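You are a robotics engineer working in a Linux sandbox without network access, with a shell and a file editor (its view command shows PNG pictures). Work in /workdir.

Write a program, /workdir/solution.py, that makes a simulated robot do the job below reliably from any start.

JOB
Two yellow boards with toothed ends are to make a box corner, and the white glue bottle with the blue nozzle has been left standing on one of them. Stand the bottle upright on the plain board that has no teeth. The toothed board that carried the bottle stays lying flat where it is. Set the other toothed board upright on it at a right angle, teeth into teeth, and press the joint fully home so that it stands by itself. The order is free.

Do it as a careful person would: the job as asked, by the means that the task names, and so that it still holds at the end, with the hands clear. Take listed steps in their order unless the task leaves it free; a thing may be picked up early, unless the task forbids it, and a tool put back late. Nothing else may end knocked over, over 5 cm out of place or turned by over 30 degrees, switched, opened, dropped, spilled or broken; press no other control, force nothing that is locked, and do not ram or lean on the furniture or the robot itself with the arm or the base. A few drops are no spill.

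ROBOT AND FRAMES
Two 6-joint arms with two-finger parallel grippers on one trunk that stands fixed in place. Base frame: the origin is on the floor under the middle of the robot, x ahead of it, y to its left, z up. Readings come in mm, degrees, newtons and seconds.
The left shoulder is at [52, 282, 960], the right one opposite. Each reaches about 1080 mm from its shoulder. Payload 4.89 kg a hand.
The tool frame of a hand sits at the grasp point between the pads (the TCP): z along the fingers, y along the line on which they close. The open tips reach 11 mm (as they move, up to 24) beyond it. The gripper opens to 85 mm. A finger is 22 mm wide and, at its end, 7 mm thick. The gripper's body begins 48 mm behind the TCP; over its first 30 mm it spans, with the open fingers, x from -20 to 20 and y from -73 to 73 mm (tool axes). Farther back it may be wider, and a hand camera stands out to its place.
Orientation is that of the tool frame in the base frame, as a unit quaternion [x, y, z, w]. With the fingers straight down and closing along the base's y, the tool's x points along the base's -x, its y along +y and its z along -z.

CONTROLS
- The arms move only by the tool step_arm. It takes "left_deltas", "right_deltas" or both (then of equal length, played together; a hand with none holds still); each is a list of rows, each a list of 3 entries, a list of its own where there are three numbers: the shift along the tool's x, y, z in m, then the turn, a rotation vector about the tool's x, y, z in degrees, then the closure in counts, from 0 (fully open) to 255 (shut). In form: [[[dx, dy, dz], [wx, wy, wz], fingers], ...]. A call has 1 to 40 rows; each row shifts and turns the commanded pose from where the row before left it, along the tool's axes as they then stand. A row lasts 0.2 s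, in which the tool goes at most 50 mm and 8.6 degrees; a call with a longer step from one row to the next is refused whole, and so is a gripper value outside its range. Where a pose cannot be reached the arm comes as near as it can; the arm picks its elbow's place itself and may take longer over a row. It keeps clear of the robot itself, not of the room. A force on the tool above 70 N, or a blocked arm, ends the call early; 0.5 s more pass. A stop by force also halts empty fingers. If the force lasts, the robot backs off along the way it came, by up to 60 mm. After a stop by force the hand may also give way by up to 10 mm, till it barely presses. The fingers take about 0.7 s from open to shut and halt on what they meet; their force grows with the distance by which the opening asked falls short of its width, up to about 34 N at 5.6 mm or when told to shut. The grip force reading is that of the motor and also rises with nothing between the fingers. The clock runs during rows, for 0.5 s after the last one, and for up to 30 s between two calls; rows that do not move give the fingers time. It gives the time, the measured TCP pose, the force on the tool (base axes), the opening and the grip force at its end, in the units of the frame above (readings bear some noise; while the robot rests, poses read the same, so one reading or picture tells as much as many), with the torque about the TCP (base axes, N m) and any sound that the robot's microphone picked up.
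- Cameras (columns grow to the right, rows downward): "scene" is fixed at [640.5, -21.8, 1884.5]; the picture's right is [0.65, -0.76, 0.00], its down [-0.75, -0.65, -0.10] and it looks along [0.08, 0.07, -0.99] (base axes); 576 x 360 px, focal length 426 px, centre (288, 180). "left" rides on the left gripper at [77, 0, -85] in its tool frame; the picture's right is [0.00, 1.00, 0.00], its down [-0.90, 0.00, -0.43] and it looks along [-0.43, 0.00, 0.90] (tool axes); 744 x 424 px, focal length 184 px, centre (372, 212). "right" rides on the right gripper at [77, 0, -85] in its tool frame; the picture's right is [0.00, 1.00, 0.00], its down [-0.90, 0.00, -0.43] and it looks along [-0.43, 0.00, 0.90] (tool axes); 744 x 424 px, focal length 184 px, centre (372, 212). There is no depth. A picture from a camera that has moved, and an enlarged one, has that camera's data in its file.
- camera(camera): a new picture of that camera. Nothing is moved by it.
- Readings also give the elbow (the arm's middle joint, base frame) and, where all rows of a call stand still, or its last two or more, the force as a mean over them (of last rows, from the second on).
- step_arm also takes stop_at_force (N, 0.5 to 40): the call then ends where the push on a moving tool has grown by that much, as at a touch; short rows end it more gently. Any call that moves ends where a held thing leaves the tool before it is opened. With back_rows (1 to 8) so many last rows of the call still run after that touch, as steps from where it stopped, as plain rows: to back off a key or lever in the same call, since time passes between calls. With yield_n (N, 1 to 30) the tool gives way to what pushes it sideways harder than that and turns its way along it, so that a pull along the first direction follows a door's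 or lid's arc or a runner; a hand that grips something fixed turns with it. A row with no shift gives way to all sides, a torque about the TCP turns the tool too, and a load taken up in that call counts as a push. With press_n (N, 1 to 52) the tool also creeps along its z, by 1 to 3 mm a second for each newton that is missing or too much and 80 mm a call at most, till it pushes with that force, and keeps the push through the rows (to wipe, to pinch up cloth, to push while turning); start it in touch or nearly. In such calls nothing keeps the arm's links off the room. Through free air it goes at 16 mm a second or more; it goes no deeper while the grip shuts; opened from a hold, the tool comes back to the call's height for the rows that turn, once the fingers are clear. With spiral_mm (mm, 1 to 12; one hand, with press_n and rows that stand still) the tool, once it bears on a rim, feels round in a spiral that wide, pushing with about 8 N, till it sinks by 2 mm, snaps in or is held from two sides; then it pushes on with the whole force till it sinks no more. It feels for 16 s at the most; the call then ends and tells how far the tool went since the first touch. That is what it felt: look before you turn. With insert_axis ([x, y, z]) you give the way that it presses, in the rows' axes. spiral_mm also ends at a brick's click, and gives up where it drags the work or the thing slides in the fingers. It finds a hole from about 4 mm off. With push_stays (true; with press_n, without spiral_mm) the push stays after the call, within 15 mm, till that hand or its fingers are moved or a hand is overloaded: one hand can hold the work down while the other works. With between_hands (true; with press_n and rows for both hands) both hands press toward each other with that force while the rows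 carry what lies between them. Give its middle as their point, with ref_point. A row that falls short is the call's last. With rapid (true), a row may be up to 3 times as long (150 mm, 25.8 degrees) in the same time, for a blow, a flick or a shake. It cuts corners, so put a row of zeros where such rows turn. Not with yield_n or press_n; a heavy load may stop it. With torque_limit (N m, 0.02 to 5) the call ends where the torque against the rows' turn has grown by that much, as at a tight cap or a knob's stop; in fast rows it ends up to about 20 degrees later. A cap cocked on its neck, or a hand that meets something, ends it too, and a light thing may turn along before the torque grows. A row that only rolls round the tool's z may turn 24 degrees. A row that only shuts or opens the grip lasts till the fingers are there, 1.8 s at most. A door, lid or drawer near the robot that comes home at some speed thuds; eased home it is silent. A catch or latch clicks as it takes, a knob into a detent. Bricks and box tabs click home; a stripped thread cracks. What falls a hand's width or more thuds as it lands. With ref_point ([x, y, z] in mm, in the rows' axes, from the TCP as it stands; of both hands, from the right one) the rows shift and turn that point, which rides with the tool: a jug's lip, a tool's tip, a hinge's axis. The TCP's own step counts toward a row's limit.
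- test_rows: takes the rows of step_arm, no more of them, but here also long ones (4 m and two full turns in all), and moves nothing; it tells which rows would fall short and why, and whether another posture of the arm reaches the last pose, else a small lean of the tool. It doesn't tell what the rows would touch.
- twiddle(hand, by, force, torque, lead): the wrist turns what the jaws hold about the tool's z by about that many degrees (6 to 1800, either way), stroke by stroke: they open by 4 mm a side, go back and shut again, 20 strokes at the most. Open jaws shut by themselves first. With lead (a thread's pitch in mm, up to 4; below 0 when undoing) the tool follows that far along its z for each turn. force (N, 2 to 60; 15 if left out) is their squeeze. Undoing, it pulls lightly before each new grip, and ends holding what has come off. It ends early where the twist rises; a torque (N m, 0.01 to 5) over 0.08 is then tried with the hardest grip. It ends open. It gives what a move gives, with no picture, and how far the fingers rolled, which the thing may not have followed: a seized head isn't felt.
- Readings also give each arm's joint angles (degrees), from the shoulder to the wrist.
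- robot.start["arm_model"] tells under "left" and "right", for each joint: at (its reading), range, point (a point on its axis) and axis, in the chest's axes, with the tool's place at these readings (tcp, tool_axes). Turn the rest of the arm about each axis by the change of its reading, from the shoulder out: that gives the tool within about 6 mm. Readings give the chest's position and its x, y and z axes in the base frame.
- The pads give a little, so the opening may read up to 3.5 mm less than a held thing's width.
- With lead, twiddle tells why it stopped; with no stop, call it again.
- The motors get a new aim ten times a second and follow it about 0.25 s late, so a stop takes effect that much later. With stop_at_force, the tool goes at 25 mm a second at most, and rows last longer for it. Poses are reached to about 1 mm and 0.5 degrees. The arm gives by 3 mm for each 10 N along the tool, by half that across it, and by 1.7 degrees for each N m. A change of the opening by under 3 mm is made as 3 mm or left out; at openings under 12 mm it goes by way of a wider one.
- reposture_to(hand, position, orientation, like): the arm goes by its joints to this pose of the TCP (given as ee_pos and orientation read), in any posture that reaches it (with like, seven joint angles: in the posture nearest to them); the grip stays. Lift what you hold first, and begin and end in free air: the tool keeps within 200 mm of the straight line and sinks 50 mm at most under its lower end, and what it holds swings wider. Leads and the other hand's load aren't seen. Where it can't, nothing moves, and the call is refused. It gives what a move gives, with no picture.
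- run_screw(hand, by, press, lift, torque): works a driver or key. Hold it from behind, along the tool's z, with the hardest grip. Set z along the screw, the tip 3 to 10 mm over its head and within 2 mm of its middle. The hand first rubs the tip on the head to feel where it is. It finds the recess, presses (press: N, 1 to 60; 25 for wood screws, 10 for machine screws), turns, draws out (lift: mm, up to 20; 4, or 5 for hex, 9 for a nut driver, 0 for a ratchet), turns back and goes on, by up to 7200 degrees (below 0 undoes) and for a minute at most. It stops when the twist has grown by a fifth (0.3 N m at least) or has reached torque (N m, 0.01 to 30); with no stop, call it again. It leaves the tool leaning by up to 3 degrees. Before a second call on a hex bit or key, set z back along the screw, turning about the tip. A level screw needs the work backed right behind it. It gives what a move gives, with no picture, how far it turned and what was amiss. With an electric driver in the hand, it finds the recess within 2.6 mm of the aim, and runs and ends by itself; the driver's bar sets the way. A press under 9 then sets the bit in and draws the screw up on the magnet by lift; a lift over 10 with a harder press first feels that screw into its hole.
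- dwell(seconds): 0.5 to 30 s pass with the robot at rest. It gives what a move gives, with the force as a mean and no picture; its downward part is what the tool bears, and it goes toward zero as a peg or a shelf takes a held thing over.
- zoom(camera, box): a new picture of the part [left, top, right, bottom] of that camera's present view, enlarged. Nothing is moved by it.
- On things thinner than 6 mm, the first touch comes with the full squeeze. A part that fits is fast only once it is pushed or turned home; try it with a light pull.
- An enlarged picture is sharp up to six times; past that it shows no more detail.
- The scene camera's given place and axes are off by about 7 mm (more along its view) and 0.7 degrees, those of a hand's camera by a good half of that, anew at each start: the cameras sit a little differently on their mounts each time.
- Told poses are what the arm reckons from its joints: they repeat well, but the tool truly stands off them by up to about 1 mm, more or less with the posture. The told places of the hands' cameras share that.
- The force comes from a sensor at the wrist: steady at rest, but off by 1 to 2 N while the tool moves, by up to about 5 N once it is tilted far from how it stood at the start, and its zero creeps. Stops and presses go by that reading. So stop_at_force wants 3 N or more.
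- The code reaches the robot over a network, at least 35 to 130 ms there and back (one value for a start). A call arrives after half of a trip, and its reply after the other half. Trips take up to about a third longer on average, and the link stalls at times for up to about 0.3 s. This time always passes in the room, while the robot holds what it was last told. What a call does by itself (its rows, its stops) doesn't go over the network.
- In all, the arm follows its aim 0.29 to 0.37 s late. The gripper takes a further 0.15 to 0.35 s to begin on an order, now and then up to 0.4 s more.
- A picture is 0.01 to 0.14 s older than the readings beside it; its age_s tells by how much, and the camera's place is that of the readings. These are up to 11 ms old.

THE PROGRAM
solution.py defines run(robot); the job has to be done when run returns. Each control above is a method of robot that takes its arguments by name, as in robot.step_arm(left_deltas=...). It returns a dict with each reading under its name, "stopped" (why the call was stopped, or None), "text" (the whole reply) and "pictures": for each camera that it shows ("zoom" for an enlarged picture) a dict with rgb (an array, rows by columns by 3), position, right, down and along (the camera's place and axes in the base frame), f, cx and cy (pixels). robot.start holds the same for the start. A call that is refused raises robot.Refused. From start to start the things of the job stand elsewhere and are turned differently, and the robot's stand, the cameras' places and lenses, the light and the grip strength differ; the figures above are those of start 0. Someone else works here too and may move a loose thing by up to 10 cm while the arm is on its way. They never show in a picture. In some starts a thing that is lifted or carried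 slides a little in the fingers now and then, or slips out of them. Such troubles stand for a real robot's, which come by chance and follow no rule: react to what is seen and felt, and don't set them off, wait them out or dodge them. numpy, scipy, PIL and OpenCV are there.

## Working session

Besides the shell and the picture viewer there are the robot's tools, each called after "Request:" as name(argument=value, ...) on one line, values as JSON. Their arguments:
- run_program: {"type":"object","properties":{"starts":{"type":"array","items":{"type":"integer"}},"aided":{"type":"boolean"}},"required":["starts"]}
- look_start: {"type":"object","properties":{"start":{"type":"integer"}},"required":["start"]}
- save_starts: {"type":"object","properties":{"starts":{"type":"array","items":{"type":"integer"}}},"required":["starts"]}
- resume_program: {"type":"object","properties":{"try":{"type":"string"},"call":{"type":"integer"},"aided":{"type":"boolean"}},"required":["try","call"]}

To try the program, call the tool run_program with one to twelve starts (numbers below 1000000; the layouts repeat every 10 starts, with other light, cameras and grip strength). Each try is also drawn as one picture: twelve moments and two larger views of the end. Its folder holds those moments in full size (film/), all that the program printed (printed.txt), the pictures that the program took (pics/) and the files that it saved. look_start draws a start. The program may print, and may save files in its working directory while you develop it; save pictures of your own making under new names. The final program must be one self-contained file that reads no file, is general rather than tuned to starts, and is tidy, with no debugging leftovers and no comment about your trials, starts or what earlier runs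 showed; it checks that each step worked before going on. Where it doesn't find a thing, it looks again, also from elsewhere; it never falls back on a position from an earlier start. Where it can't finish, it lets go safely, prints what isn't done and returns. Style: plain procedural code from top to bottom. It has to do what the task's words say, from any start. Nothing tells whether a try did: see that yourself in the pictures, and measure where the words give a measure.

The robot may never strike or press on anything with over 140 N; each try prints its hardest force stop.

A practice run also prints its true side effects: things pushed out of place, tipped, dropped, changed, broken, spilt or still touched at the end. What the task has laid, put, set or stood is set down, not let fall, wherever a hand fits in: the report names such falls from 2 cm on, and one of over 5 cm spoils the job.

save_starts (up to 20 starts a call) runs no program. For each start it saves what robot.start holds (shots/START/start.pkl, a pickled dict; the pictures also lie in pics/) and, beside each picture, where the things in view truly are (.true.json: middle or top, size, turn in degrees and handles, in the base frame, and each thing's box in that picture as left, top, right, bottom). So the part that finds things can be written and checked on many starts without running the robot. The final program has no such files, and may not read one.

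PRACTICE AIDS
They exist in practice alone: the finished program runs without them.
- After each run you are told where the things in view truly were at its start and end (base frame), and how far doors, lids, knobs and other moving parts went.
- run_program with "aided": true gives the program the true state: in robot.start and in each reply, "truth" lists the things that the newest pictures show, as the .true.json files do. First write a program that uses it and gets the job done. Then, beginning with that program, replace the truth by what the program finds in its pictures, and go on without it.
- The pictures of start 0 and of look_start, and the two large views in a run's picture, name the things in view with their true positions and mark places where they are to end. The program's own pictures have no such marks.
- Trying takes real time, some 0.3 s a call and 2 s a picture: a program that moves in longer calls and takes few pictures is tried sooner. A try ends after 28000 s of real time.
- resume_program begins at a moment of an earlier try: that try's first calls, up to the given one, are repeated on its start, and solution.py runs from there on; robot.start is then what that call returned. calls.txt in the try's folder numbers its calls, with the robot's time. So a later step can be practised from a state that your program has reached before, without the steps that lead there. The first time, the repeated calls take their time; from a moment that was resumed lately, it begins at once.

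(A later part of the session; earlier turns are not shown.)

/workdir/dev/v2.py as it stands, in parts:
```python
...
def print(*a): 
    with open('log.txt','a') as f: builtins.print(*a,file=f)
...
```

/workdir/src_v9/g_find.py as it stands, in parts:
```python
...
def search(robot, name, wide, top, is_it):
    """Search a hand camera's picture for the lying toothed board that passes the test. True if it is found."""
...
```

View /workdir/runs/045_start50294/film.png

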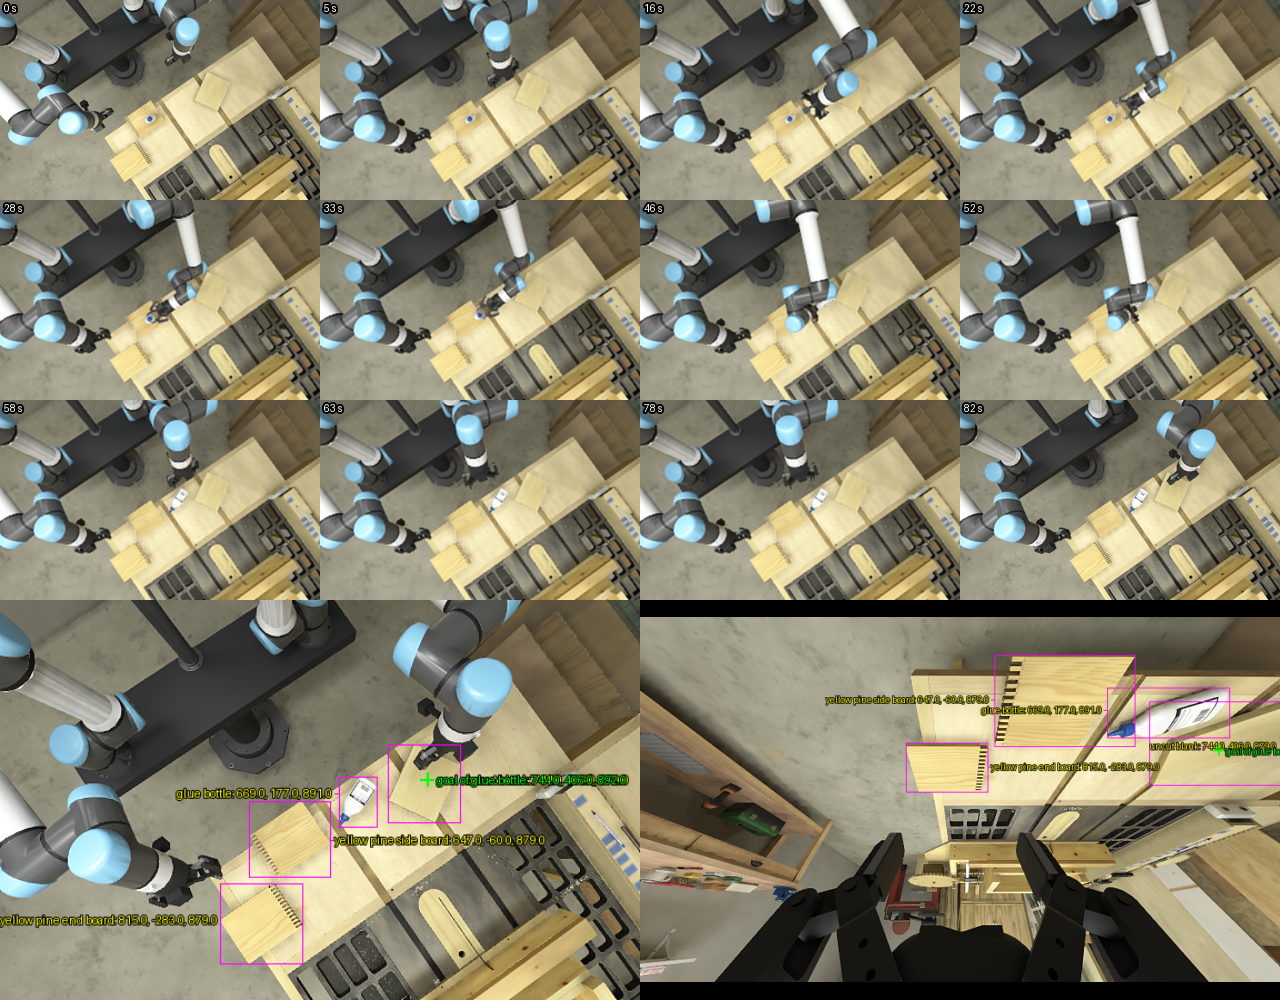

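```bash
cd /workdir && cat src/e_bottle.py src/f_arms.py src/g_find.py src/j_run.py; ls runs/045_start50294/pics | head -60; cat runs/045_start50294/calls.txt | cut -c1-160 | head -60
```

```text
# ---------------------------------------------------------------- seeing the bottle

# Its blue cap and nozzle as rings (height over the foot, radius), its body as ovals (height, two half axes).
BLUE_PARTS = [[(133, 13.3), (149, 14.2), (152.4, 7.1)], [(152.4, 7.1), (175, 3.2)]]
BODY = [(3, 32, 20), (95, 33, 21), (112, 27, 19), (130, 13, 13)]
CAP_HEIGHT = 148
INSET = 1.2  # pixels by which a patch's outline lies inside the thing's true edge
CIRCLE = np.array([heading(a) for a in range(0, 360, 10)])


def blue_patches(pic):
    """The outlines of the blue patches of a picture."""
    red, green, blue = np.moveaxis(smooth(pic), 2, 0)
    mask = ((blue - red) / (blue + red + 30) > 0.1) & (green < 0.92 * blue)
    outlines = cv2.findContours(mask.astype(np.uint8), cv2.RETR_EXTERNAL, cv2.CHAIN_APPROX_NONE)[0]
    return [outline[:, 0] + 0.5 for outline in outlines if len(outline) >= 14]


def blue_gaps(pic, outline, foot, axes):
    """How many pixels each point of an outline lies outside the silhouette of the cap and nozzle."""
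    normals = np.vstack([CIRCLE, CIRCLE @ turn(5 * UP)])[:, :2].T
    parts = [project(pic, foot + np.vstack([r * CIRCLE + h * UP for h, r in part]) @ axes.T) for part in BLUE_PARTS]
    return np.minimum(*[(outline @ normals - (rings @ normals).max(0)).max(1) for rings in parts]) + INSET


def foot_by_size(pic, outline):
    """A rough foot of the bottle, from the direction and the width of its cap."""
    width = min(cv2.minAreaRect(outline.astype(np.float32))[1]) + 2 * INSET
    way = ray(pic, outline.mean(0))
    return pic['position'] + way * pic['f'] * 28.4 / width / (way @ pic['along']) - CAP_HEIGHT * UP


def fit_blue(views, pose_of, guess, doubt, starts):
    """The numbers, near a guess, whose pose of the bottle explains views (picture, blue outline); and the misfit.

    The misfit is 1 where the outlines are as far off as can be put up with.
    A part of an outline may stray, since the cap's shaded side hardly looks blue.
    """
    views = [(pic, outline[outline[:, 1] > 2]) for pic, outline in views]

    def misses(numbers):
        gaps = [blue_gaps(pic, outline, *pose_of(numbers)) for pic, outline in views]
        softened = [np.arcsinh(gap) * np.sqrt(min(1, 25 / len(gap))) for gap in gaps]
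        return np.concatenate([*softened, (numbers - guess) / doubt])

    best = min((least_squares(misses, start, max_nfev=40) for start in starts), key=lambda fit: fit.cost).x
    foot, axes = pose_of(best)
    pixels = [pic['f'] / np.linalg.norm(foot + CAP_HEIGHT * axes[:, 2] - pic['position']) for pic, _ in views]
    return best, max(np.percentile(np.abs(blue_gaps(pic, outline, foot, axes)), 65) / (1 + 1.5 * scale)
                     for (pic, outline), scale in zip(views, pixels))


def fit_standing(views, foot, doubt):
    """The foot of the upright bottle near a guess, and the misfit."""
    return fit_blue(views, lambda place: (place, np.eye(3)), foot, doubt, [foot, foot_by_size(*views[-1])])


def spot_bottle(pic, floor):
    """The foot of the bottle, if the picture shows it upright at about this height; and its view."""
    best = (1, None, None)
    for outline in blue_patches(pic):
        way = ray(pic, outline.mean(0))
        reach = (floor + CAP_HEIGHT - pic['position'][2]) / min(way[2], -1e-3)
        foot = pic['position'] + reach * way - CAP_HEIGHT * UP
        on_bench = SEARCH_X[0] < foot[0] < SEARCH_X[-1] and SEARCH_Y[0] < foot[1] < SEARCH_Y[-1]
        if on_bench and np.linalg.norm(foot_by_size(pic, outline) - foot) < 0.4 * reach:
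            foot, misfit = fit_standing([(pic, outline)], foot, [50, 50, 1])
            if misfit < best[0]:
                best = (misfit, foot, (pic, outline))
    return best[1:]


def bottle_azimuth(pics, foot):
    """The direction of the bottle's long side, from its body's outline."""
    oval = np.sign(CIRCLE) * np.abs(CIRCLE) ** 0.7
    body = np.vstack([oval * [a, b, 0] + h * UP for h, a, b in BODY])
    azimuths = np.arange(0, 180, 5)
    scores = np.zeros(len(azimuths))
    for pic in pics:
        field = cv2.GaussianBlur(edge_field(smooth(pic), 0.05), (0, 0), 1.5)
        for k, azimuth in enumerate(azimuths):
            hull = cv2.convexHull(project(pic, foot + body @ turn(azimuth * UP).T).astype(np.float32))[:, 0]
            side = np.roll(hull, -1, axis=0) - hull
            angle, length = 2 * np.arctan2(side[:, 0], -side[:, 1]), np.linalg.norm(side, axis=1)
            found = sample(field, hull + np.linspace(0.1, 0.9, 5)[:, None, None] * side).mean(0)
            scores[k] += np.average(found[:, 0] * np.cos(angle) + found[:, 1] * np.sin(angle), weights=length)
    return float(azimuths[scores.argmax()])


# ---------------------------------------------------------------- arms and cameras

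OPEN, WIDE, AJAR, SHUT = 0, 105, 150, 255
NOW = {}


def note(*words):  #dev
    with open('log.txt', 'a') as log:  #dev
        print('%6.1f' % NOW['time_s'], *[np.round(w, 2).tolist() if isinstance(w, (np.ndarray, float)) else w for w in words], file=log)  #dev
#dev
#dev
def take_in(reply):
    """Keep a reply's readings, and follow by ear whether the joint has snapped home."""
    NOW.update(reply)
    for line in reply['text'].splitlines():
        if line.startswith('heard:'):
            note(line)  #dev
            for word in line.replace(',', ' ').split():
                NOW['snapped'] = {'snap': True, 'pop': False}.get(word, NOW['snapped'])
    return reply


def begin(robot):
    NOW.clear()
    NOW.update(snapped=False, grip={'left': OPEN, 'right': OPEN}, lens={})
    take_in(robot.start)
    forget_everything()
    for hand in ('left', 'right'):
        pic, (p, R) = robot.start['pictures'][hand], tool(hand)
        NOW['lens'][hand] = {**{key: pic[key] @ R for key in ('right', 'down', 'along')},
                             'position': (pic['position'] - p) @ R}


def tool(hand):
    return np.array(NOW[hand + '_ee_pos'], float), Rotation.from_quat(NOW[hand + '_orientation']).as_matrix()


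def opening(hand):
    return NOW[hand + '_gripper_width']


def move(robot, hand, *poses, grip=None, pace=35, swing=7, rest=1, **options):
    """Take the tool through the poses, at most pace mm and swing degrees a row. True if it arrived."""
    if grip is not None:
        NOW['grip'][hand] = grip
    grip = NOW['grip'][hand]
    p, R = tool(hand)
    rows = []
    for goal, axes in poses:
        twist = turn_of(R.T @ axes)
        count = int(max(1, np.ceil(np.linalg.norm(goal - p) / pace), np.ceil(np.linalg.norm(twist) / swing)))
        for k in range(count):
            shift = (goal - p) @ R @ turn(twist * k / count) / count / 1000
            rows.append([shift.tolist(), (twist / count).tolist(), grip])
        p, R = goal, axes
    rows += [[[0, 0, 0], [0, 0, 0], grip]] * rest
    for first in range(0, len(rows), 40):
        if take_in(robot.step_arm(**{hand + '_deltas': rows[first:first + 40]}, **options))['stopped']:
            break
    reached, axes = tool(hand)
    note('move', hand, reached, 'off', reached - p, turn_of(axes @ R.T), 'F', NOW[hand + '_ft_force'], 'w', opening(hand), (NOW['stopped'] or '')[:110])  #dev
    return not NOW['stopped'] and np.linalg.norm(reached - p) < 6 and np.linalg.norm(turn_of(axes @ R.T)) < 3


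def nudge(robot, hand, shift, **options):
    p, R = tool(hand)
    return move(robot, hand, (p + shift, R), **options)


def fingers(robot, hand, grip):
    move(robot, hand, grip=grip)


def carried(pose, before, after):
    """Where a held thing is once the tool has gone from one pose to another."""
    Q = after[1] @ before[1].T
    return after[0] + Q @ (pose[0] - before[0]), Q @ pose[1]


def leaning(azimuth, tilt, camera_side):
    """Tool axes: fingers tilted from straight down toward an azimuth, the camera ahead (1) or behind (-1)."""
    ahead, tilt = heading(azimuth), np.radians(tilt)
    return frame(np.sin(tilt) * ahead - np.cos(tilt) * UP, camera_side * (np.cos(tilt) * ahead + np.sin(tilt) * UP))


def look(robot, camera):
    return corrected({**take_in(robot.camera(camera=camera))['pictures'][camera], 'camera': camera})


def look_closer(robot, camera, points):
    """An enlarged picture of the part of a camera's view that holds these points."""
    wide = {**robot.start['pictures'][camera], 'camera': camera}
    if camera != 'scene':
        p, R = tool(camera)
        wide.update({key: R @ value for key, value in NOW['lens'][camera].items()})
        wide['position'] += p
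    corrected(wide)
    uv, size = project(wide, points), np.array(wide['rgb'].shape[1::-1])
    low = np.clip(uv.min(0) - 3, 0, size - 40)
    high = np.clip(uv.max(0) + 3, low + 40, size)
    reply = take_in(robot.zoom(camera=camera, box=[int(value) for value in (*low, *high)]))
    return corrected({**reply['pictures']['zoom'], 'camera': camera})


def corners(pose, low, high):
    """The corners of a box given in a pose's own axes."""
    return pose[0] + np.array([(x, y, z) for x in (low[0], high[0]) for y in (low[1], high[1])
                               for z in (low[2], high[2])]) @ pose[1].T


# ---------------------------------------------------------------- finding the things

# Poses from which each hand overlooks the bench: its usual one, then others to look again from.
OUTLOOKS = {
    'left': [(np.array(p, float), leaning(azimuth, tilt, -1)) for p, azimuth, tilt in
             [((600, 220, 1230), 0, 22), ((680, 370, 1200), 0, 12), ((560, 130, 1240), -15, 28)]],
    'right': [(np.array(p, float), leaning(azimuth, tilt, -1)) for p, azimuth, tilt in
              [((620, -250, 1200), 0, 25), ((700, -340, 1200), 0, 15), ((560, -200, 1230), 15, 28)]]}
WORK_HEIGHTS = (890, 870, 910, 850, 930)


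def board_top():
    """The height of a lying board's upper face."""
    return KNOWN['flat'][0][2] + THICK / 2


def middle(pose):
    """A toothed board's pose, moved from its teeth to its middle."""
    return pose[0] + pose[1][:, 1] * (BACK + LENGTH / 2), pose[1]


def inside(pose, point):
    """How far a point lies inside the outline of a lying board with this middle (below 0: outside)."""
    room = [WIDTH / 2, LENGTH / 2] - np.abs((point - pose[0]) @ pose[1])[:2]
    return room.min() if room.max() > 0 else -np.linalg.norm(room)


def look_at_board(robot, camera, poses, margin):
    boxes = [corners(pose, [-WIDTH / 2 - margin, BACK - margin, -THICK], [WIDTH / 2 + margin, DEPTH + margin, THICK])
             for pose in poses]
    return look_closer(robot, camera, np.vstack(boxes))


def sight(robot, hand, name):
    """Measure a lying toothed board again where it was last seen. True if it is there."""
    pic = look_at_board(robot, hand, [KNOWN[name]], 12)
    kept, other = (match_lying(pic, guess) for guess in (KNOWN[name], turned_over(KNOWN[name])))
    pose, share, scatter = other if other[1] > kept[1] + 0.04 else kept
    if share > 0.55 and not learn(name, pic, pose, scatter):
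        note('anew', hand, name)  #dev
        lay_anew(name, pose)
        learn(name, pic, pose, scatter)
    note('sight', hand, name, share, other[1], pose[0], 'est', KNOWN[name][0], azimuth_of(KNOWN[name][1][:, 1]), pose[1][2, 2], 'mount', KNOWN[hand])  #dev
    return share > 0.55


def align_scene_camera(robot, name):
    """Learn how the scene camera sits on its mount, from a board that a hand's camera has measured."""
    pic = look_at_board(robot, 'scene', [KNOWN[name]], 26)
    pose, share, scatter = match_lying(pic, KNOWN[name], 30)
    if share > 0.72:
        learn(name, pic, pose, scatter)
    note('align', name, share, pose[0] - KNOWN[name][0], KNOWN['scene'])  #dev


def search(robot, name, wide, top, is_it):
    """Search a hand camera's picture for the lying toothed board that passes the test. True if it is found."""
    for score, position, azimuth in rows_of_teeth(wide, top):
        guesses = [guess for guess in toothed_guesses(position, azimuth) if is_it(guess)]
        if score < 0.25 or not guesses:
            continue
        pic = look_at_board(robot, wide['camera'], guesses, 15)
        pose, share, scatter = max((match_lying(pic, guess, 20, 4.5) for guess in guesses), key=lambda fit: fit[1])
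        note('search', wide['camera'], name, float(score), position, share, pose[0], azimuth_of(pose[1][:, 1]), pose[1][2, 2])  #dev
        if share > 0.6 and abs(pose[1][2, 2]) > 0.99 and is_it(pose):
            lay_anew(name, pose)
            learn(name, pic, pose, scatter)
            return True
    return False


def find_carrier(robot):
    """Find the toothed board on which the bottle stands; it is the one that stays flat."""
    for outlook in OUTLOOKS['left']:
        move(robot, 'left', outlook)
        wide = look(robot, 'left')
        for top in WORK_HEIGHTS:
            foot, _ = spot_bottle(wide, top)
            note('first spot', foot)  #dev
            if foot is not None and search(robot, 'flat', wide, top, lambda pose: inside(middle(pose), foot) > -45):
                return True
    return False


def find_loose(robot):
    """Find the other toothed board, lying anywhere on the bench."""
    for outlook in OUTLOOKS['right']:
        move(robot, 'right', outlook)
        if 'loose' in KNOWN and sight(robot, 'right', 'loose'):
            return True
        flat = middle(KNOWN['flat'])
        if search(robot, 'loose', look(robot, 'right'), board_top(), lambda pose: inside(flat, pose[0]) < -5):
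            return True
    return False


def match_plain(robot, camera, guess):
    """The plain board's pose near a guess, and the share of its edges that agree."""
    height = (board_top() - THICK / 2) * UP
    guess, reach = (level(guess[0]) + height, guess[1]), np.array([WIDTH / 2 + 25, LENGTH / 2 + 25, THICK])
    pic = look_closer(robot, camera, corners(guess, -reach, reach))
    shifts = lattice([X, Y], [20, 20], 2)
    starts = [slide_board(pic, PLAIN, [pose], shifts, 1.3) for pose in swung(guess, UP, range(-4, 5))]
    fits = [fit_board(pic, PLAIN, start, [8, 8, 5, 0.5, 0.5, 2], (3, 2, 1.5, 1)) for start in starts]
    pose, share, _ = max(fits, key=lambda fit: fit[1])
    note('plain', camera, guess[0], '->', pose[0], azimuth_of(pose[1][:, 1]), share)  #dev
    return (level(pose[0]) + height, frame(UP, pose[1][:, 0])), share


def plain_guesses(robot, cameras, last):
    """Where each camera should look for the plain board: where it was, then at outlines off the toothed boards."""
    if last is not None:
        yield from ((camera, last) for camera in cameras)
    toothed = [middle(KNOWN[name]) for name in ('flat', 'loose') if name in KNOWN]
    for camera in cameras:
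        found = plain_outlines(look(robot, camera), board_top())
        outlines = [(position, turn(azimuth * UP)) for _, position, azimuth in found
                    if all(inside(board, position) < -50 for board in toothed)]
        yield from ((camera, outline) for outline in outlines[:2])


def see_plain(robot, cameras, last):
    """The plain board as the best of these cameras sees it now, or None. last: where it was, if known."""
    best, best_share = None, 0.6
    for camera, guess in plain_guesses(robot, cameras, last):
        pose, share = match_plain(robot, camera, guess)
        if share > best_share:
            best, best_share = pose, share
        if share > 0.75:
            break
    return best


def see_bottle(robot):
    """The foot of the standing bottle and the left camera's view of it, or None twice."""
    floor = board_top() - THICK / 4
    foot, _ = spot_bottle(look(robot, 'left'), floor)
    if foot is None:
        return None, None
    return spot_bottle(look_closer(robot, 'left', corners((foot, np.eye(3)), [-45, -45, -15], [45, 45, 195])), floor)


def close_views(robot, foot):
    """The left camera's views of blue patches that may be the cap of a bottle with its foot about here."""
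    pic = look(robot, 'left')
    return [(pic, outline) for outline in blue_patches(pic) if np.linalg.norm(foot_by_size(pic, outline) - foot) < 90]


def see_bottle_near(robot, foot):
    """The standing bottle's foot from a close look at where it should be, or None."""
    fits = [fit_standing([view], foot, [30, 30, 1]) for view in close_views(robot, foot)]
    foot, misfit = min(fits, key=lambda fit: fit[1], default=(None, np.inf))
    note('bottle', foot, float(misfit))  #dev
    return foot if misfit < 1 else None


def see_bottle_held(robot):
    """The foot of the bottle in the left hand and the angle by which it leans between the pads, or None twice."""
    p, R = tool('left')

    def pose_of(numbers):
        axes = turn(numbers[3] * R[:, 1]) @ frame(UP, R[:, 2])
        return p + axes @ numbers[:3], axes

    starts = [[6, 0, -72, 0]] + [[6, 0, -100, lean] for lean in (-30, 0, 20, 50)]
    fits = [fit_blue([view], pose_of, [7, 0, -80, 0], [7, 5, 20, 25], starts)
            for view in close_views(robot, p - 90 * UP)]
    numbers, misfit = min(fits, key=lambda fit: fit[1], default=(None, np.inf))
    note('held', numbers, float(misfit))  #dev
    return (pose_of(numbers)[0], numbers[3]) if misfit < 1 else (None, None)


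# ---------------------------------------------------------------- the job

def run(robot):
    begin(robot)
    move(robot, 'right', OUTLOOKS['right'][0])
    if not find_carrier(robot):
        print('Not done: the bottle and the board under it were not found, so nothing was moved.')
        return
    plain, joined = None, False
    try:
        sight(robot, 'right', 'flat')
        align_scene_camera(robot, 'flat')
        if find_loose(robot):
            align_scene_camera(robot, 'loose')
        plain = move_bottle(robot, None)
        if plain is not None:
            joined = join_boards(robot)
            move(robot, 'left', watching(*HIGH_WATCH))
            plain = move_bottle(robot, plain)
    except robot.Refused as refusal:
        print('Stopped, because a call was refused:', refusal)
        for leave in (leave_bottle, leave_board):
            with suppress(robot.Refused):
                leave(robot)
    if plain is None:
        print('Not done: the bottle is not seen standing on the plain board.')
    if not joined:
        print('Not done: the toothed boards are not joined.')
    note('END', plain is not None, joined)  #dev
000_left.json
000_left.png
000_right.json
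000_right.png
000_scene.json
000_scene.png
003_left.json
003_left.png
004_zoom.json
004_zoom.png
005_zoom.json
005_zoom.png
007_zoom.json
007_zoom.png
009_right.json
009_right.png
010_zoom.json
010_zoom.png
011_zoom.json
011_zoom.png
014_left.json
014_left.png
015_zoom.json
015_zoom.png
016_left.json
016_left.png
017_zoom.json
017_zoom.png
020_zoom.json
020_zoom.png
021_left.json
021_left.png
022_zoom.json
022_zoom.png
024_zoom.json
024_zoom.png
025_left.json
025_left.png
028_left.json
028_left.png
030_left.json
030_left.png
032_left.json
032_left.png
035_left.json
035_left.png
037_left.json
037_left.png
039_left.json
039_left.png
042_left.json
042_left.png
044_left.json
044_left.png
046_left.json
046_left.png
049_left.json
049_left.png
051_left.json
051_left.png
1 1.7 s step_arm
2 3.5 s step_arm
3 3.5 s camera
4 4.5 s zoom
5 5.1 s zoom
6 5.8 s zoom
7 7.1 s step_arm
8 7.2 s camera
9 8.0 s zoom
10 9.1 s zoom
11 10.6 s step_arm
12 10.6 s camera
13 11.8 s zoom
14 12.0 s camera
15 12.1 s zoom
16 16.1 s step_arm
17 16.2 s zoom
18 16.6 s camera
19 16.7 s zoom
20 19.6 s step_arm
21 19.6 s zoom
22 20.0 s camera
23 22.2 s step_arm
24 22.2 s camera
25 24.0 s step_arm
26 24.1 s camera
27 26.5 s step_arm
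28 26.6 s camera
29 27.9 s step_arm
30 28.0 s camera
31 30.4 s step_arm
32 30.4 s camera
33 31.7 s step_arm
34 31.8 s camera
35 33.4 s step_arm
36 33.5 s camera
37 34.8 s step_arm
38 34.8 s camera
39 37.0 s step_arm
40 37.0 s camera
41 39.9 s step_arm
42 40.0 s camera
43 44.1 s step_arm
44 44.2 s camera
45 45.9 s step_arm
46 46.0 s camera
47 50.2 s step_arm
48 52.0 s step_arm
49 54.7 s step_arm
50 58.3 s step_arm
51 58.4 s zoom
52 58.6 s camera
53 60.5 s step_arm
54 60.6 s zoom
55 60.9 s camera
56 63.4 s step_arm
57 63.5 s zoom
58 63.7 s camera
59 65.3 s step_arm
60 65.3 s zoom
```

```bash
cd /workdir && R=runs/045_start50294/pics; python3 dev/mont.py m.png 2 $R/035_left.png $R/037_left.png $R/042_left.png $R/044_left.png $R/046_left.png $R/049_left.png $R/051_left.png; ls $R | tail -50 | head -20; cat dev/mont.py
```

```text
049_left.json
049_left.png
051_left.json
051_left.png
054_left.json
054_left.png
061_zoom.json
061_zoom.png
062_left.json
062_left.png
064_zoom.json
064_zoom.png
065_left.json
065_left.png
068_zoom.json
068_zoom.png
069_left.json
069_left.png
071_zoom.json
071_zoom.png
import sys, cv2, numpy as np
out, cols = sys.argv[1], int(sys.argv[2])
ims=[cv2.imread(f) for f in sys.argv[3:]]
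h=max(i.shape[0] for i in ims); w=max(i.shape[1] for i in ims)
T=[]
for f,i in zip(sys.argv[3:],ims):
    c=np.zeros((h,w,3),np.uint8); c[:i.shape[0],:i.shape[1]]=i
    cv2.putText(c,'/'.join(f.split('/')[-3:])[-40:],(5,15),0,0.5,(0,0,255),1); T.append(c)
while len(T)%cols: T.append(T[0]*0)
cv2.imwrite(out,np.vstack([np.hstack(T[k:k+cols]) for k in range(0,len(T),cols)]))
```

View /workdir/m.png

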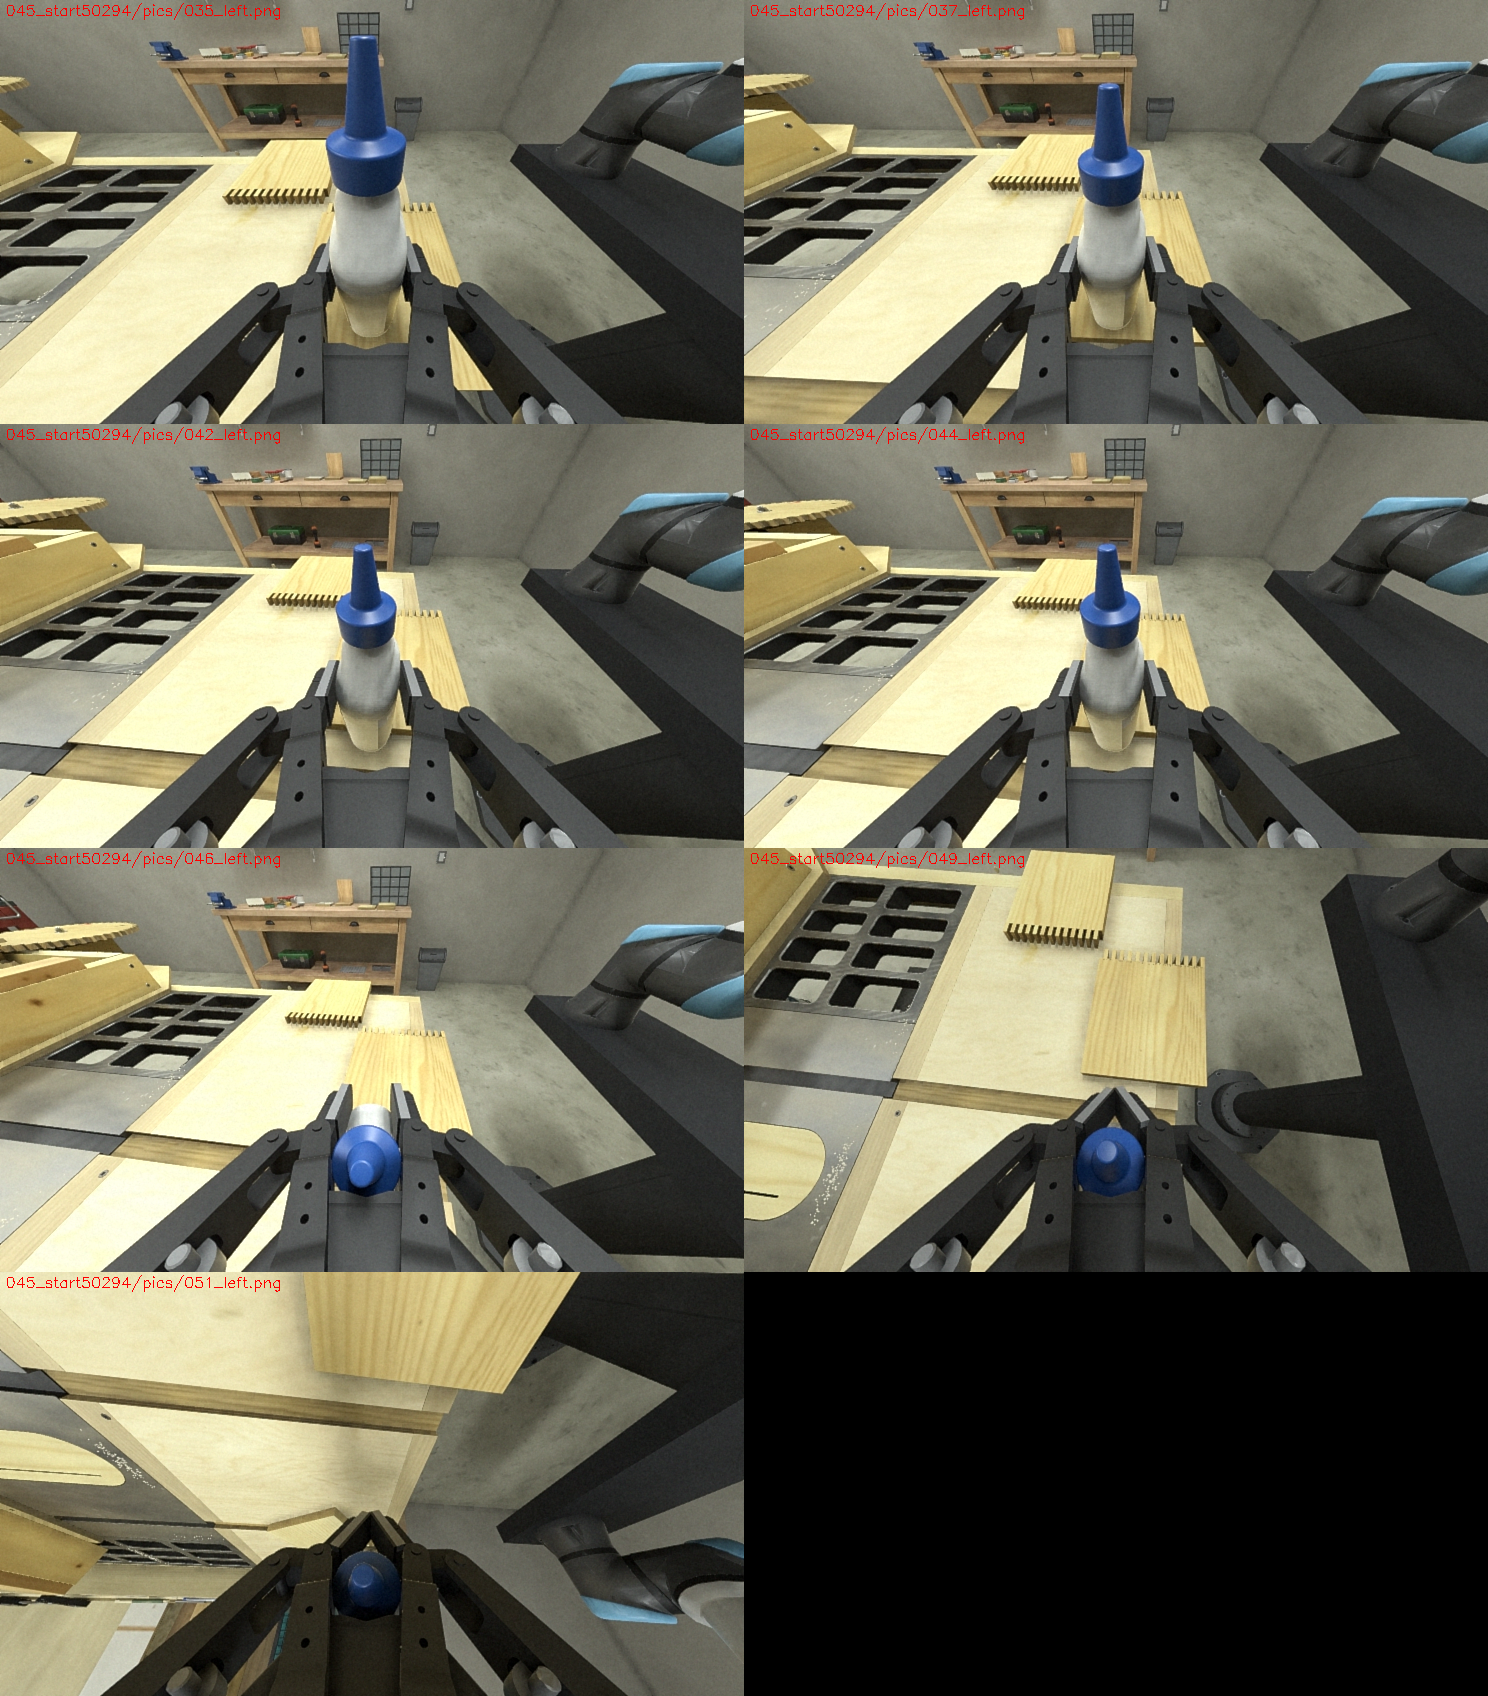

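```bash
cd /workdir && cat > dev/slides.py <<'E'
import glob,re,sys,ast
for d in sorted(glob.glob('runs/0*')):
    n=int(d.split('/')[1][:3])
    if n<int(sys.argv[1]) or (len(sys.argv)>2 and n>int(sys.argv[2])): continue
    try: L=open(d+'/log.txt').read().splitlines()
    except Exception: continue
    seq=[];zs=[];last=None;z0=None
    for l in L:
        if ' move left ' in l:
            m=re.search(r'move left (\[.*?\]).* F (\[.*?\]) w ([\d.]+)',l); last=(ast.literal_eval(m[1]),ast.literal_eval(m[2]),float(m[3]))
        if ' held ' in l and 'move' not in l:
            m=re.search(r'held (\[.*\])',l)
            if not m: seq.append('None'); continue
            v=ast.literal_eval(m[1])
            if len(v)<4: continue
            seq.append('%d/%d@%d(%+.0f)'%(-v[2],v[0],last[0][2]+v[2]-870,last[1][2])+('L%d'%v[3] if abs(v[3])>4 else '')); zs.append(-v[2])
        if 'two views' in l and seq: seq.append('|')
    if zs and max(zs)-min(zs)>5: print(d[5:],' '.join(seq))
E
python3 dev/slides.py 38; python3 dev/scan2.py 044 045 | cut -c1-220 | head -60
```

```text
038_start208 73/9@17(+2) 84/5@18(+1) 84/6@29(-1) 84/5@30(-1) 85/5@29(-1) 85/5@30(-1) 85/5@30(-1) 85/5@30(-0) 85/5@30(-1) 85/5@30(-0)
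038_start210 72/5@19(+5) 84/6@19(+5) 84/7@31(+1) 84/6@31(+2) 84/5@31(+2) 84/6@31(+2) 84/6@31(+1) 84/6@31(+2) 84/6@31(+1) 84/5@31(+1) 84/5@31(+2)
039_start213 73/9@19(+1) 73/6@31(-2) 73/6@32(-1) 73/7@31(-1) 73/8@31(-1) 73/6@31(-1) 73/6@31(-1) 73/6@31(-2) 78/4@26(-1) 78/4@31(-1) 78/4@31(-1)
039_start216 72/7@18(+0) 84/4@19(+2) 84/5@28(-3) 84/3@29(-2) 84/3@29(-2) 84/3@30(-3) 84/3@29(-3) 84/3@30(-3) 84/2@29(-3) 84/1@30(-3) 84/2@30(-3)
040_start223 72/7@18(+2) 73/7@29(-2) 85/14@18(+4) 84/14@29(-2) 96/18@20(+4)L-5 96/18@29(-2)L-6 96/18@31(-1)L-6 97/19@31(-1)L-5 96/18@31(-1)L-6 96/18@31(-1)L-7 | 71/4@18(+1) 71/3@30(-1) 72/6@29(-1) 71/4@30(-2) 71/4@30(-0)
040_start227 72/5@18(+2) 85/5@18(+5) 85/6@30(-1) 85/5@30(-0) 86/4@30(-1) 85/3@31(-0) 85/3@31(-1) 86/5@30(-1) 86/4@30(-1) 85/2@31(-1) 85/3@31(-1) 85/4@30(-1) 86/3@30(-1) 85/3@31(-1)
040_start232 72/2@19(+3) 72/2@31(+0)L-4 76/2@26(+1) 77/3@30(+0) 88/9@19(+4) 89/10@30(+0) 92/8@27(+0) | 73/10@0(+3) 102/13@1(+6)L-5 | 72/9@0(+3) 99/6@1(+0) | 72/10@-1(+3) 71/9@29(-0) 72/9@30(+1) 72/9@30(+0) 72/10@29(-0) 72/11@29(+0)L4 72/12@29(+0)L4 72/10@30(-0) 72/11@29(-0) 72/9@29(+0) 72/10@30(+0) 72/11@29(-1) 72/10@29(-0)
041_start244 73/6@18(-0) 73/6@30(-3) 86/9@19(+3) 86/10@30(-3) 100/10@17(+3) 100/10@29(-2) 100/10@30(-2) 100/10@29(-3) | 73/-2@0(+0)L-9 73/-4@31(-3) | 72/2@0(-1) 72/3@30(-3) 72/3@31(-3) 72/3@30(-2) 72/2@31(-2) 72/2@30(-2) 72/2@31(-2) 72/1@30(-2) 72/2@31(-2) 72/2@30(-2) 72/3@32(-1)
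042_start257 73/5@19(-2) 72/5@31(-5) 85/7@20(+1) 85/7@30(-5) 85/6@31(-5) 85/6@31(-5) 85/7@30(-5) 85/8@31(-4) 85/7@30(-5) 86/7@31(-5) 85/6@31(-4) 85/7@31(-5) 85/7@31(-4) 85/8@30(-5)
042_start258 73/9@18(+5) 77/7@26(+2) 89/2@19(+7) | 73/8@18(+5) 84/6@19(+5) 84/5@30(+2) 84/5@31(+2) 84/5@30(+2) 84/5@31(+2) 84/5@30(+2) 84/4@30(+2) 84/4@30(+2)
043_start259 72/7@18(+2) 75/4@28(-1) 75/3@30(-1) 75/3@30(-1) 76/4@30(-1) 76/2@31(-1) 76/2@30(-1) 76/3@30(-1) 76/4@30(-1) 80/0@26(-1) 80/0@31(-0) 79/-1@30(-1)
043_start263 73/8@18(+5) 73/8@30(+2) 86/8@18(+4) 85/9@29(+2) 85/6@30(+2) 85/5@30(+2) 85/6@30(+1) 85/6@31(+1) 85/7@29(+1) 85/6@29(+1) 85/5@31(+1)
043_start265 73/7@18(-4) 73/6@30(-6) 73/7@30(-7) 73/7@30(-6) 77/4@26(-6) 77/3@31(-7) 77/4@30(-7) 77/4@31(-6) 78/4@31(-5) 78/4@31(-6) 78/4@30(-7) 77/4@31(-7)
043_start266 73/9@19(+0) 85/10@19(+0) 85/11@29(-3) 84/8@31(-2) 84/8@30(-3) 84/7@31(-2) 84/7@30(-3) 84/8@31(-3) 84/8@30(-3) 84/7@30(-3) 84/8@31(-3)
043_start267 72/8@18(+2) 72/8@29(-2) 72/8@29(-1) 73/7@29(-1) 72/7@29(-1) 73/6@30(-2) 72/6@29(-2) 72/5@29(-2) 75/3@28(-2) 75/5@30(-2) 75/3@28(-2) 78/2@27(-3) 78/1@29(-4)
043_start269 72/2@18(-2) 71/2@30(-5) 72/1@29(-5) 71/1@29(-5) 76/2@25(-5) 76/2@29(-4) 76/3@30(-5) 76/5@29(-4) 76/5@29(-4) 77/5@29(-4) 77/5@29(-4) 77/5@30(-5)
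043_start270 72/4@18(+0) 72/4@30(-2) 85/10@18(+3) 85/11@30(-2) 95/15@20(+2)L-5 95/15@30(-3)L-5 96/15@32(-2)L-6 95/16@30(-2)L-6 | 71/2@0(+0) 71/4@30(-3) 71/2@30(-2) 71/3@30(-3) 72/2@30(-3) 72/3@30(-3) 71/3@30(-3)
044_start1271 73/11@18(+3) 73/12@29(-0) 73/11@30(-0) 79/4@24(-0) 79/4@30(+0) 79/4@30(+0) 110/15@1(+6) | 72/8@0(+2) 72/8@31(-0) 72/8@30(+0) 75/5@28(+0) 75/6@31(-0) 75/6@30(+1) 75/6@30(+0)
044_start1272 73/7@18(-2) 84/5@18(-3) 84/5@29(-6) 84/5@29(-5) 84/4@29(-6) 84/4@29(-5) 84/4@29(-6) 84/4@29(-5) 84/4@30(-6) 84/4@30(-6) 84/4@29(-5) 85/4@29(-5) 84/4@30(-6) 85/5@29(-6) 85/6@29(-6) 84/4@30(-6) 84/3@29(-6)
044_start1274 73/9@18(+5) 73/9@29(+2) 73/6@30(+2) 72/5@30(+2) 72/5@30(+2) 104/10@0(+6) | 73/-3@0(+5)L-9 73/-5@29(+2) | 72/4@0(+4) 72/4@30(+1) 72/4@30(+2) 72/4@30(+2) 72/4@30(+2) 72/4@31(+1) 72/4@30(+1) 72/5@31(+1) 74/2@28(+1) 74/3@30(+1) 74/5@30(+1) 74/4@30(+1)
044_start1275 73/9@16(-1) 83/4@17(-1) 83/5@29(-5) 83/4@29(-3) 84/2@29(-4) 83/2@29(-4) 83/2@29(-4) 83/3@29(-4) 84/2@29(-4) 83/2@29(-4) 84/2@29(-4)
044_start1280 74/10@18(-0) 74/10@29(-3) 86/15@18(+0) | 73/10@18(-0) 84/11@18(-1) 84/11@29(-4) 85/11@29(-3) 84/9@29(-3) 84/7@30(-3) 84/7@30(-3) 84/9@29(-3) 84/8@30(-3) 84/8@29(-2) 84/7@30(-3)
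044_start1281 72/6@18(-0) 85/6@19(+2) 85/6@29(-3) 97/10@19(+3)L-4 | 72/5@19(-0) 72/5@30(-3) 72/6@31(-3) 72/6@30(-3) 72/7@30(-2) 72/6@31(-3) 72/5@30(-3) 73/5@30(-2) 72/5@31(-2) 72/5@30(-3)
045_start50286 73/8@18(+6) 73/8@30(+0) 73/8@30(+1) 73/8@30(-0) 74/9@30(+0) 74/8@30(-0) 73/8@31(+0) 78/3@25(-0) 78/3@30(+0) 80/0@29(-0) 80/0@30(-0)
045_start50288 73/8@18(-1) 85/7@19(-1) 85/7@31(-4) 85/5@30(-4) 85/5@31(-4) 85/5@31(-4) 85/5@31(-3) 85/6@31(-4) 85/6@30(-4) 87/3@29(-4) 87/2@31(-4)
045_start50289 72/8@18(+2) 84/8@19(+2) 84/8@28(-1) 84/7@30(-0) 84/7@30(-0) 84/8@29(-0) 84/7@29(+0) 84/7@30(-0) 84/8@30(-0) 84/6@31(-0) 84/7@30(-0) 84/6@29(-0)
045_start50291 72/5@18(+2) 72/5@30(-1) 85/11@18(+4) 85/12@28(-1) 96/14@19(+3) 96/14@30(-2) 109/15@17(+2) 108/16@30(-1) 109/16@30(-1) | 71/4@0(+2) 71/2@30(-1) 71/2@30(-1) 71/2@30(-1) 71/2@30(-1) 71/2@30(-1) 71/2@30(-1)
045_start50292 73/8@17(+1) 85/7@18(+1) 85/8@29(-2) 85/7@29(-1) 85/6@29(-2) 85/6@29(-2) 85/7@30(-2) 84/6@30(-2) 85/6@29(-2) 85/5@29(-2)L-4 85/5@29(-1)L-4 85/5@30(-1) 85/6@29(-1) 85/6@29(-2) 85/6@30(-1) 85/7@29(-1) 85/7@30(-1)
045_start50293 71/7@18(+2) 71/7@29(-1) 83/13@18(+1) 83/12@28(-2) 83/12@30(-2) 83/10@29(-1) 83/10@29(-2) 83/11@29(-1) 84/12@29(-2) 89/10@24(-2)
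045_start50294 73/9@18(+2) 73/8@30(-1) 84/14@19(+4) 84/15@28(-1) 96/14@19(+4) 96/14@29(-1) 110/-16@16(+2)L30 111/25@28(-2)L65 115/-17@26(-4) 114/-18@30(-3)
044_start1271 182.9 sight 0.65; deep -110
044_start1274 214.4 sight 0.69; survey x5; lean 10; deep -104
044_start1275 162.9 ['110s z24:-23']
045_start50285 146.6 ['89s z10:-11']
045_start50288 150.9 ['105s z21:-18']
045_start50291 188.7 sight 0.70; deep -110
045_start50292 177.5 ['115s z23:-22', '124s z23:-22']
045_start50294 81.7 NOT DONE; survey x12; blind x11; leftview x0; lean 65; deep -115; []; stops ['37.0']
```

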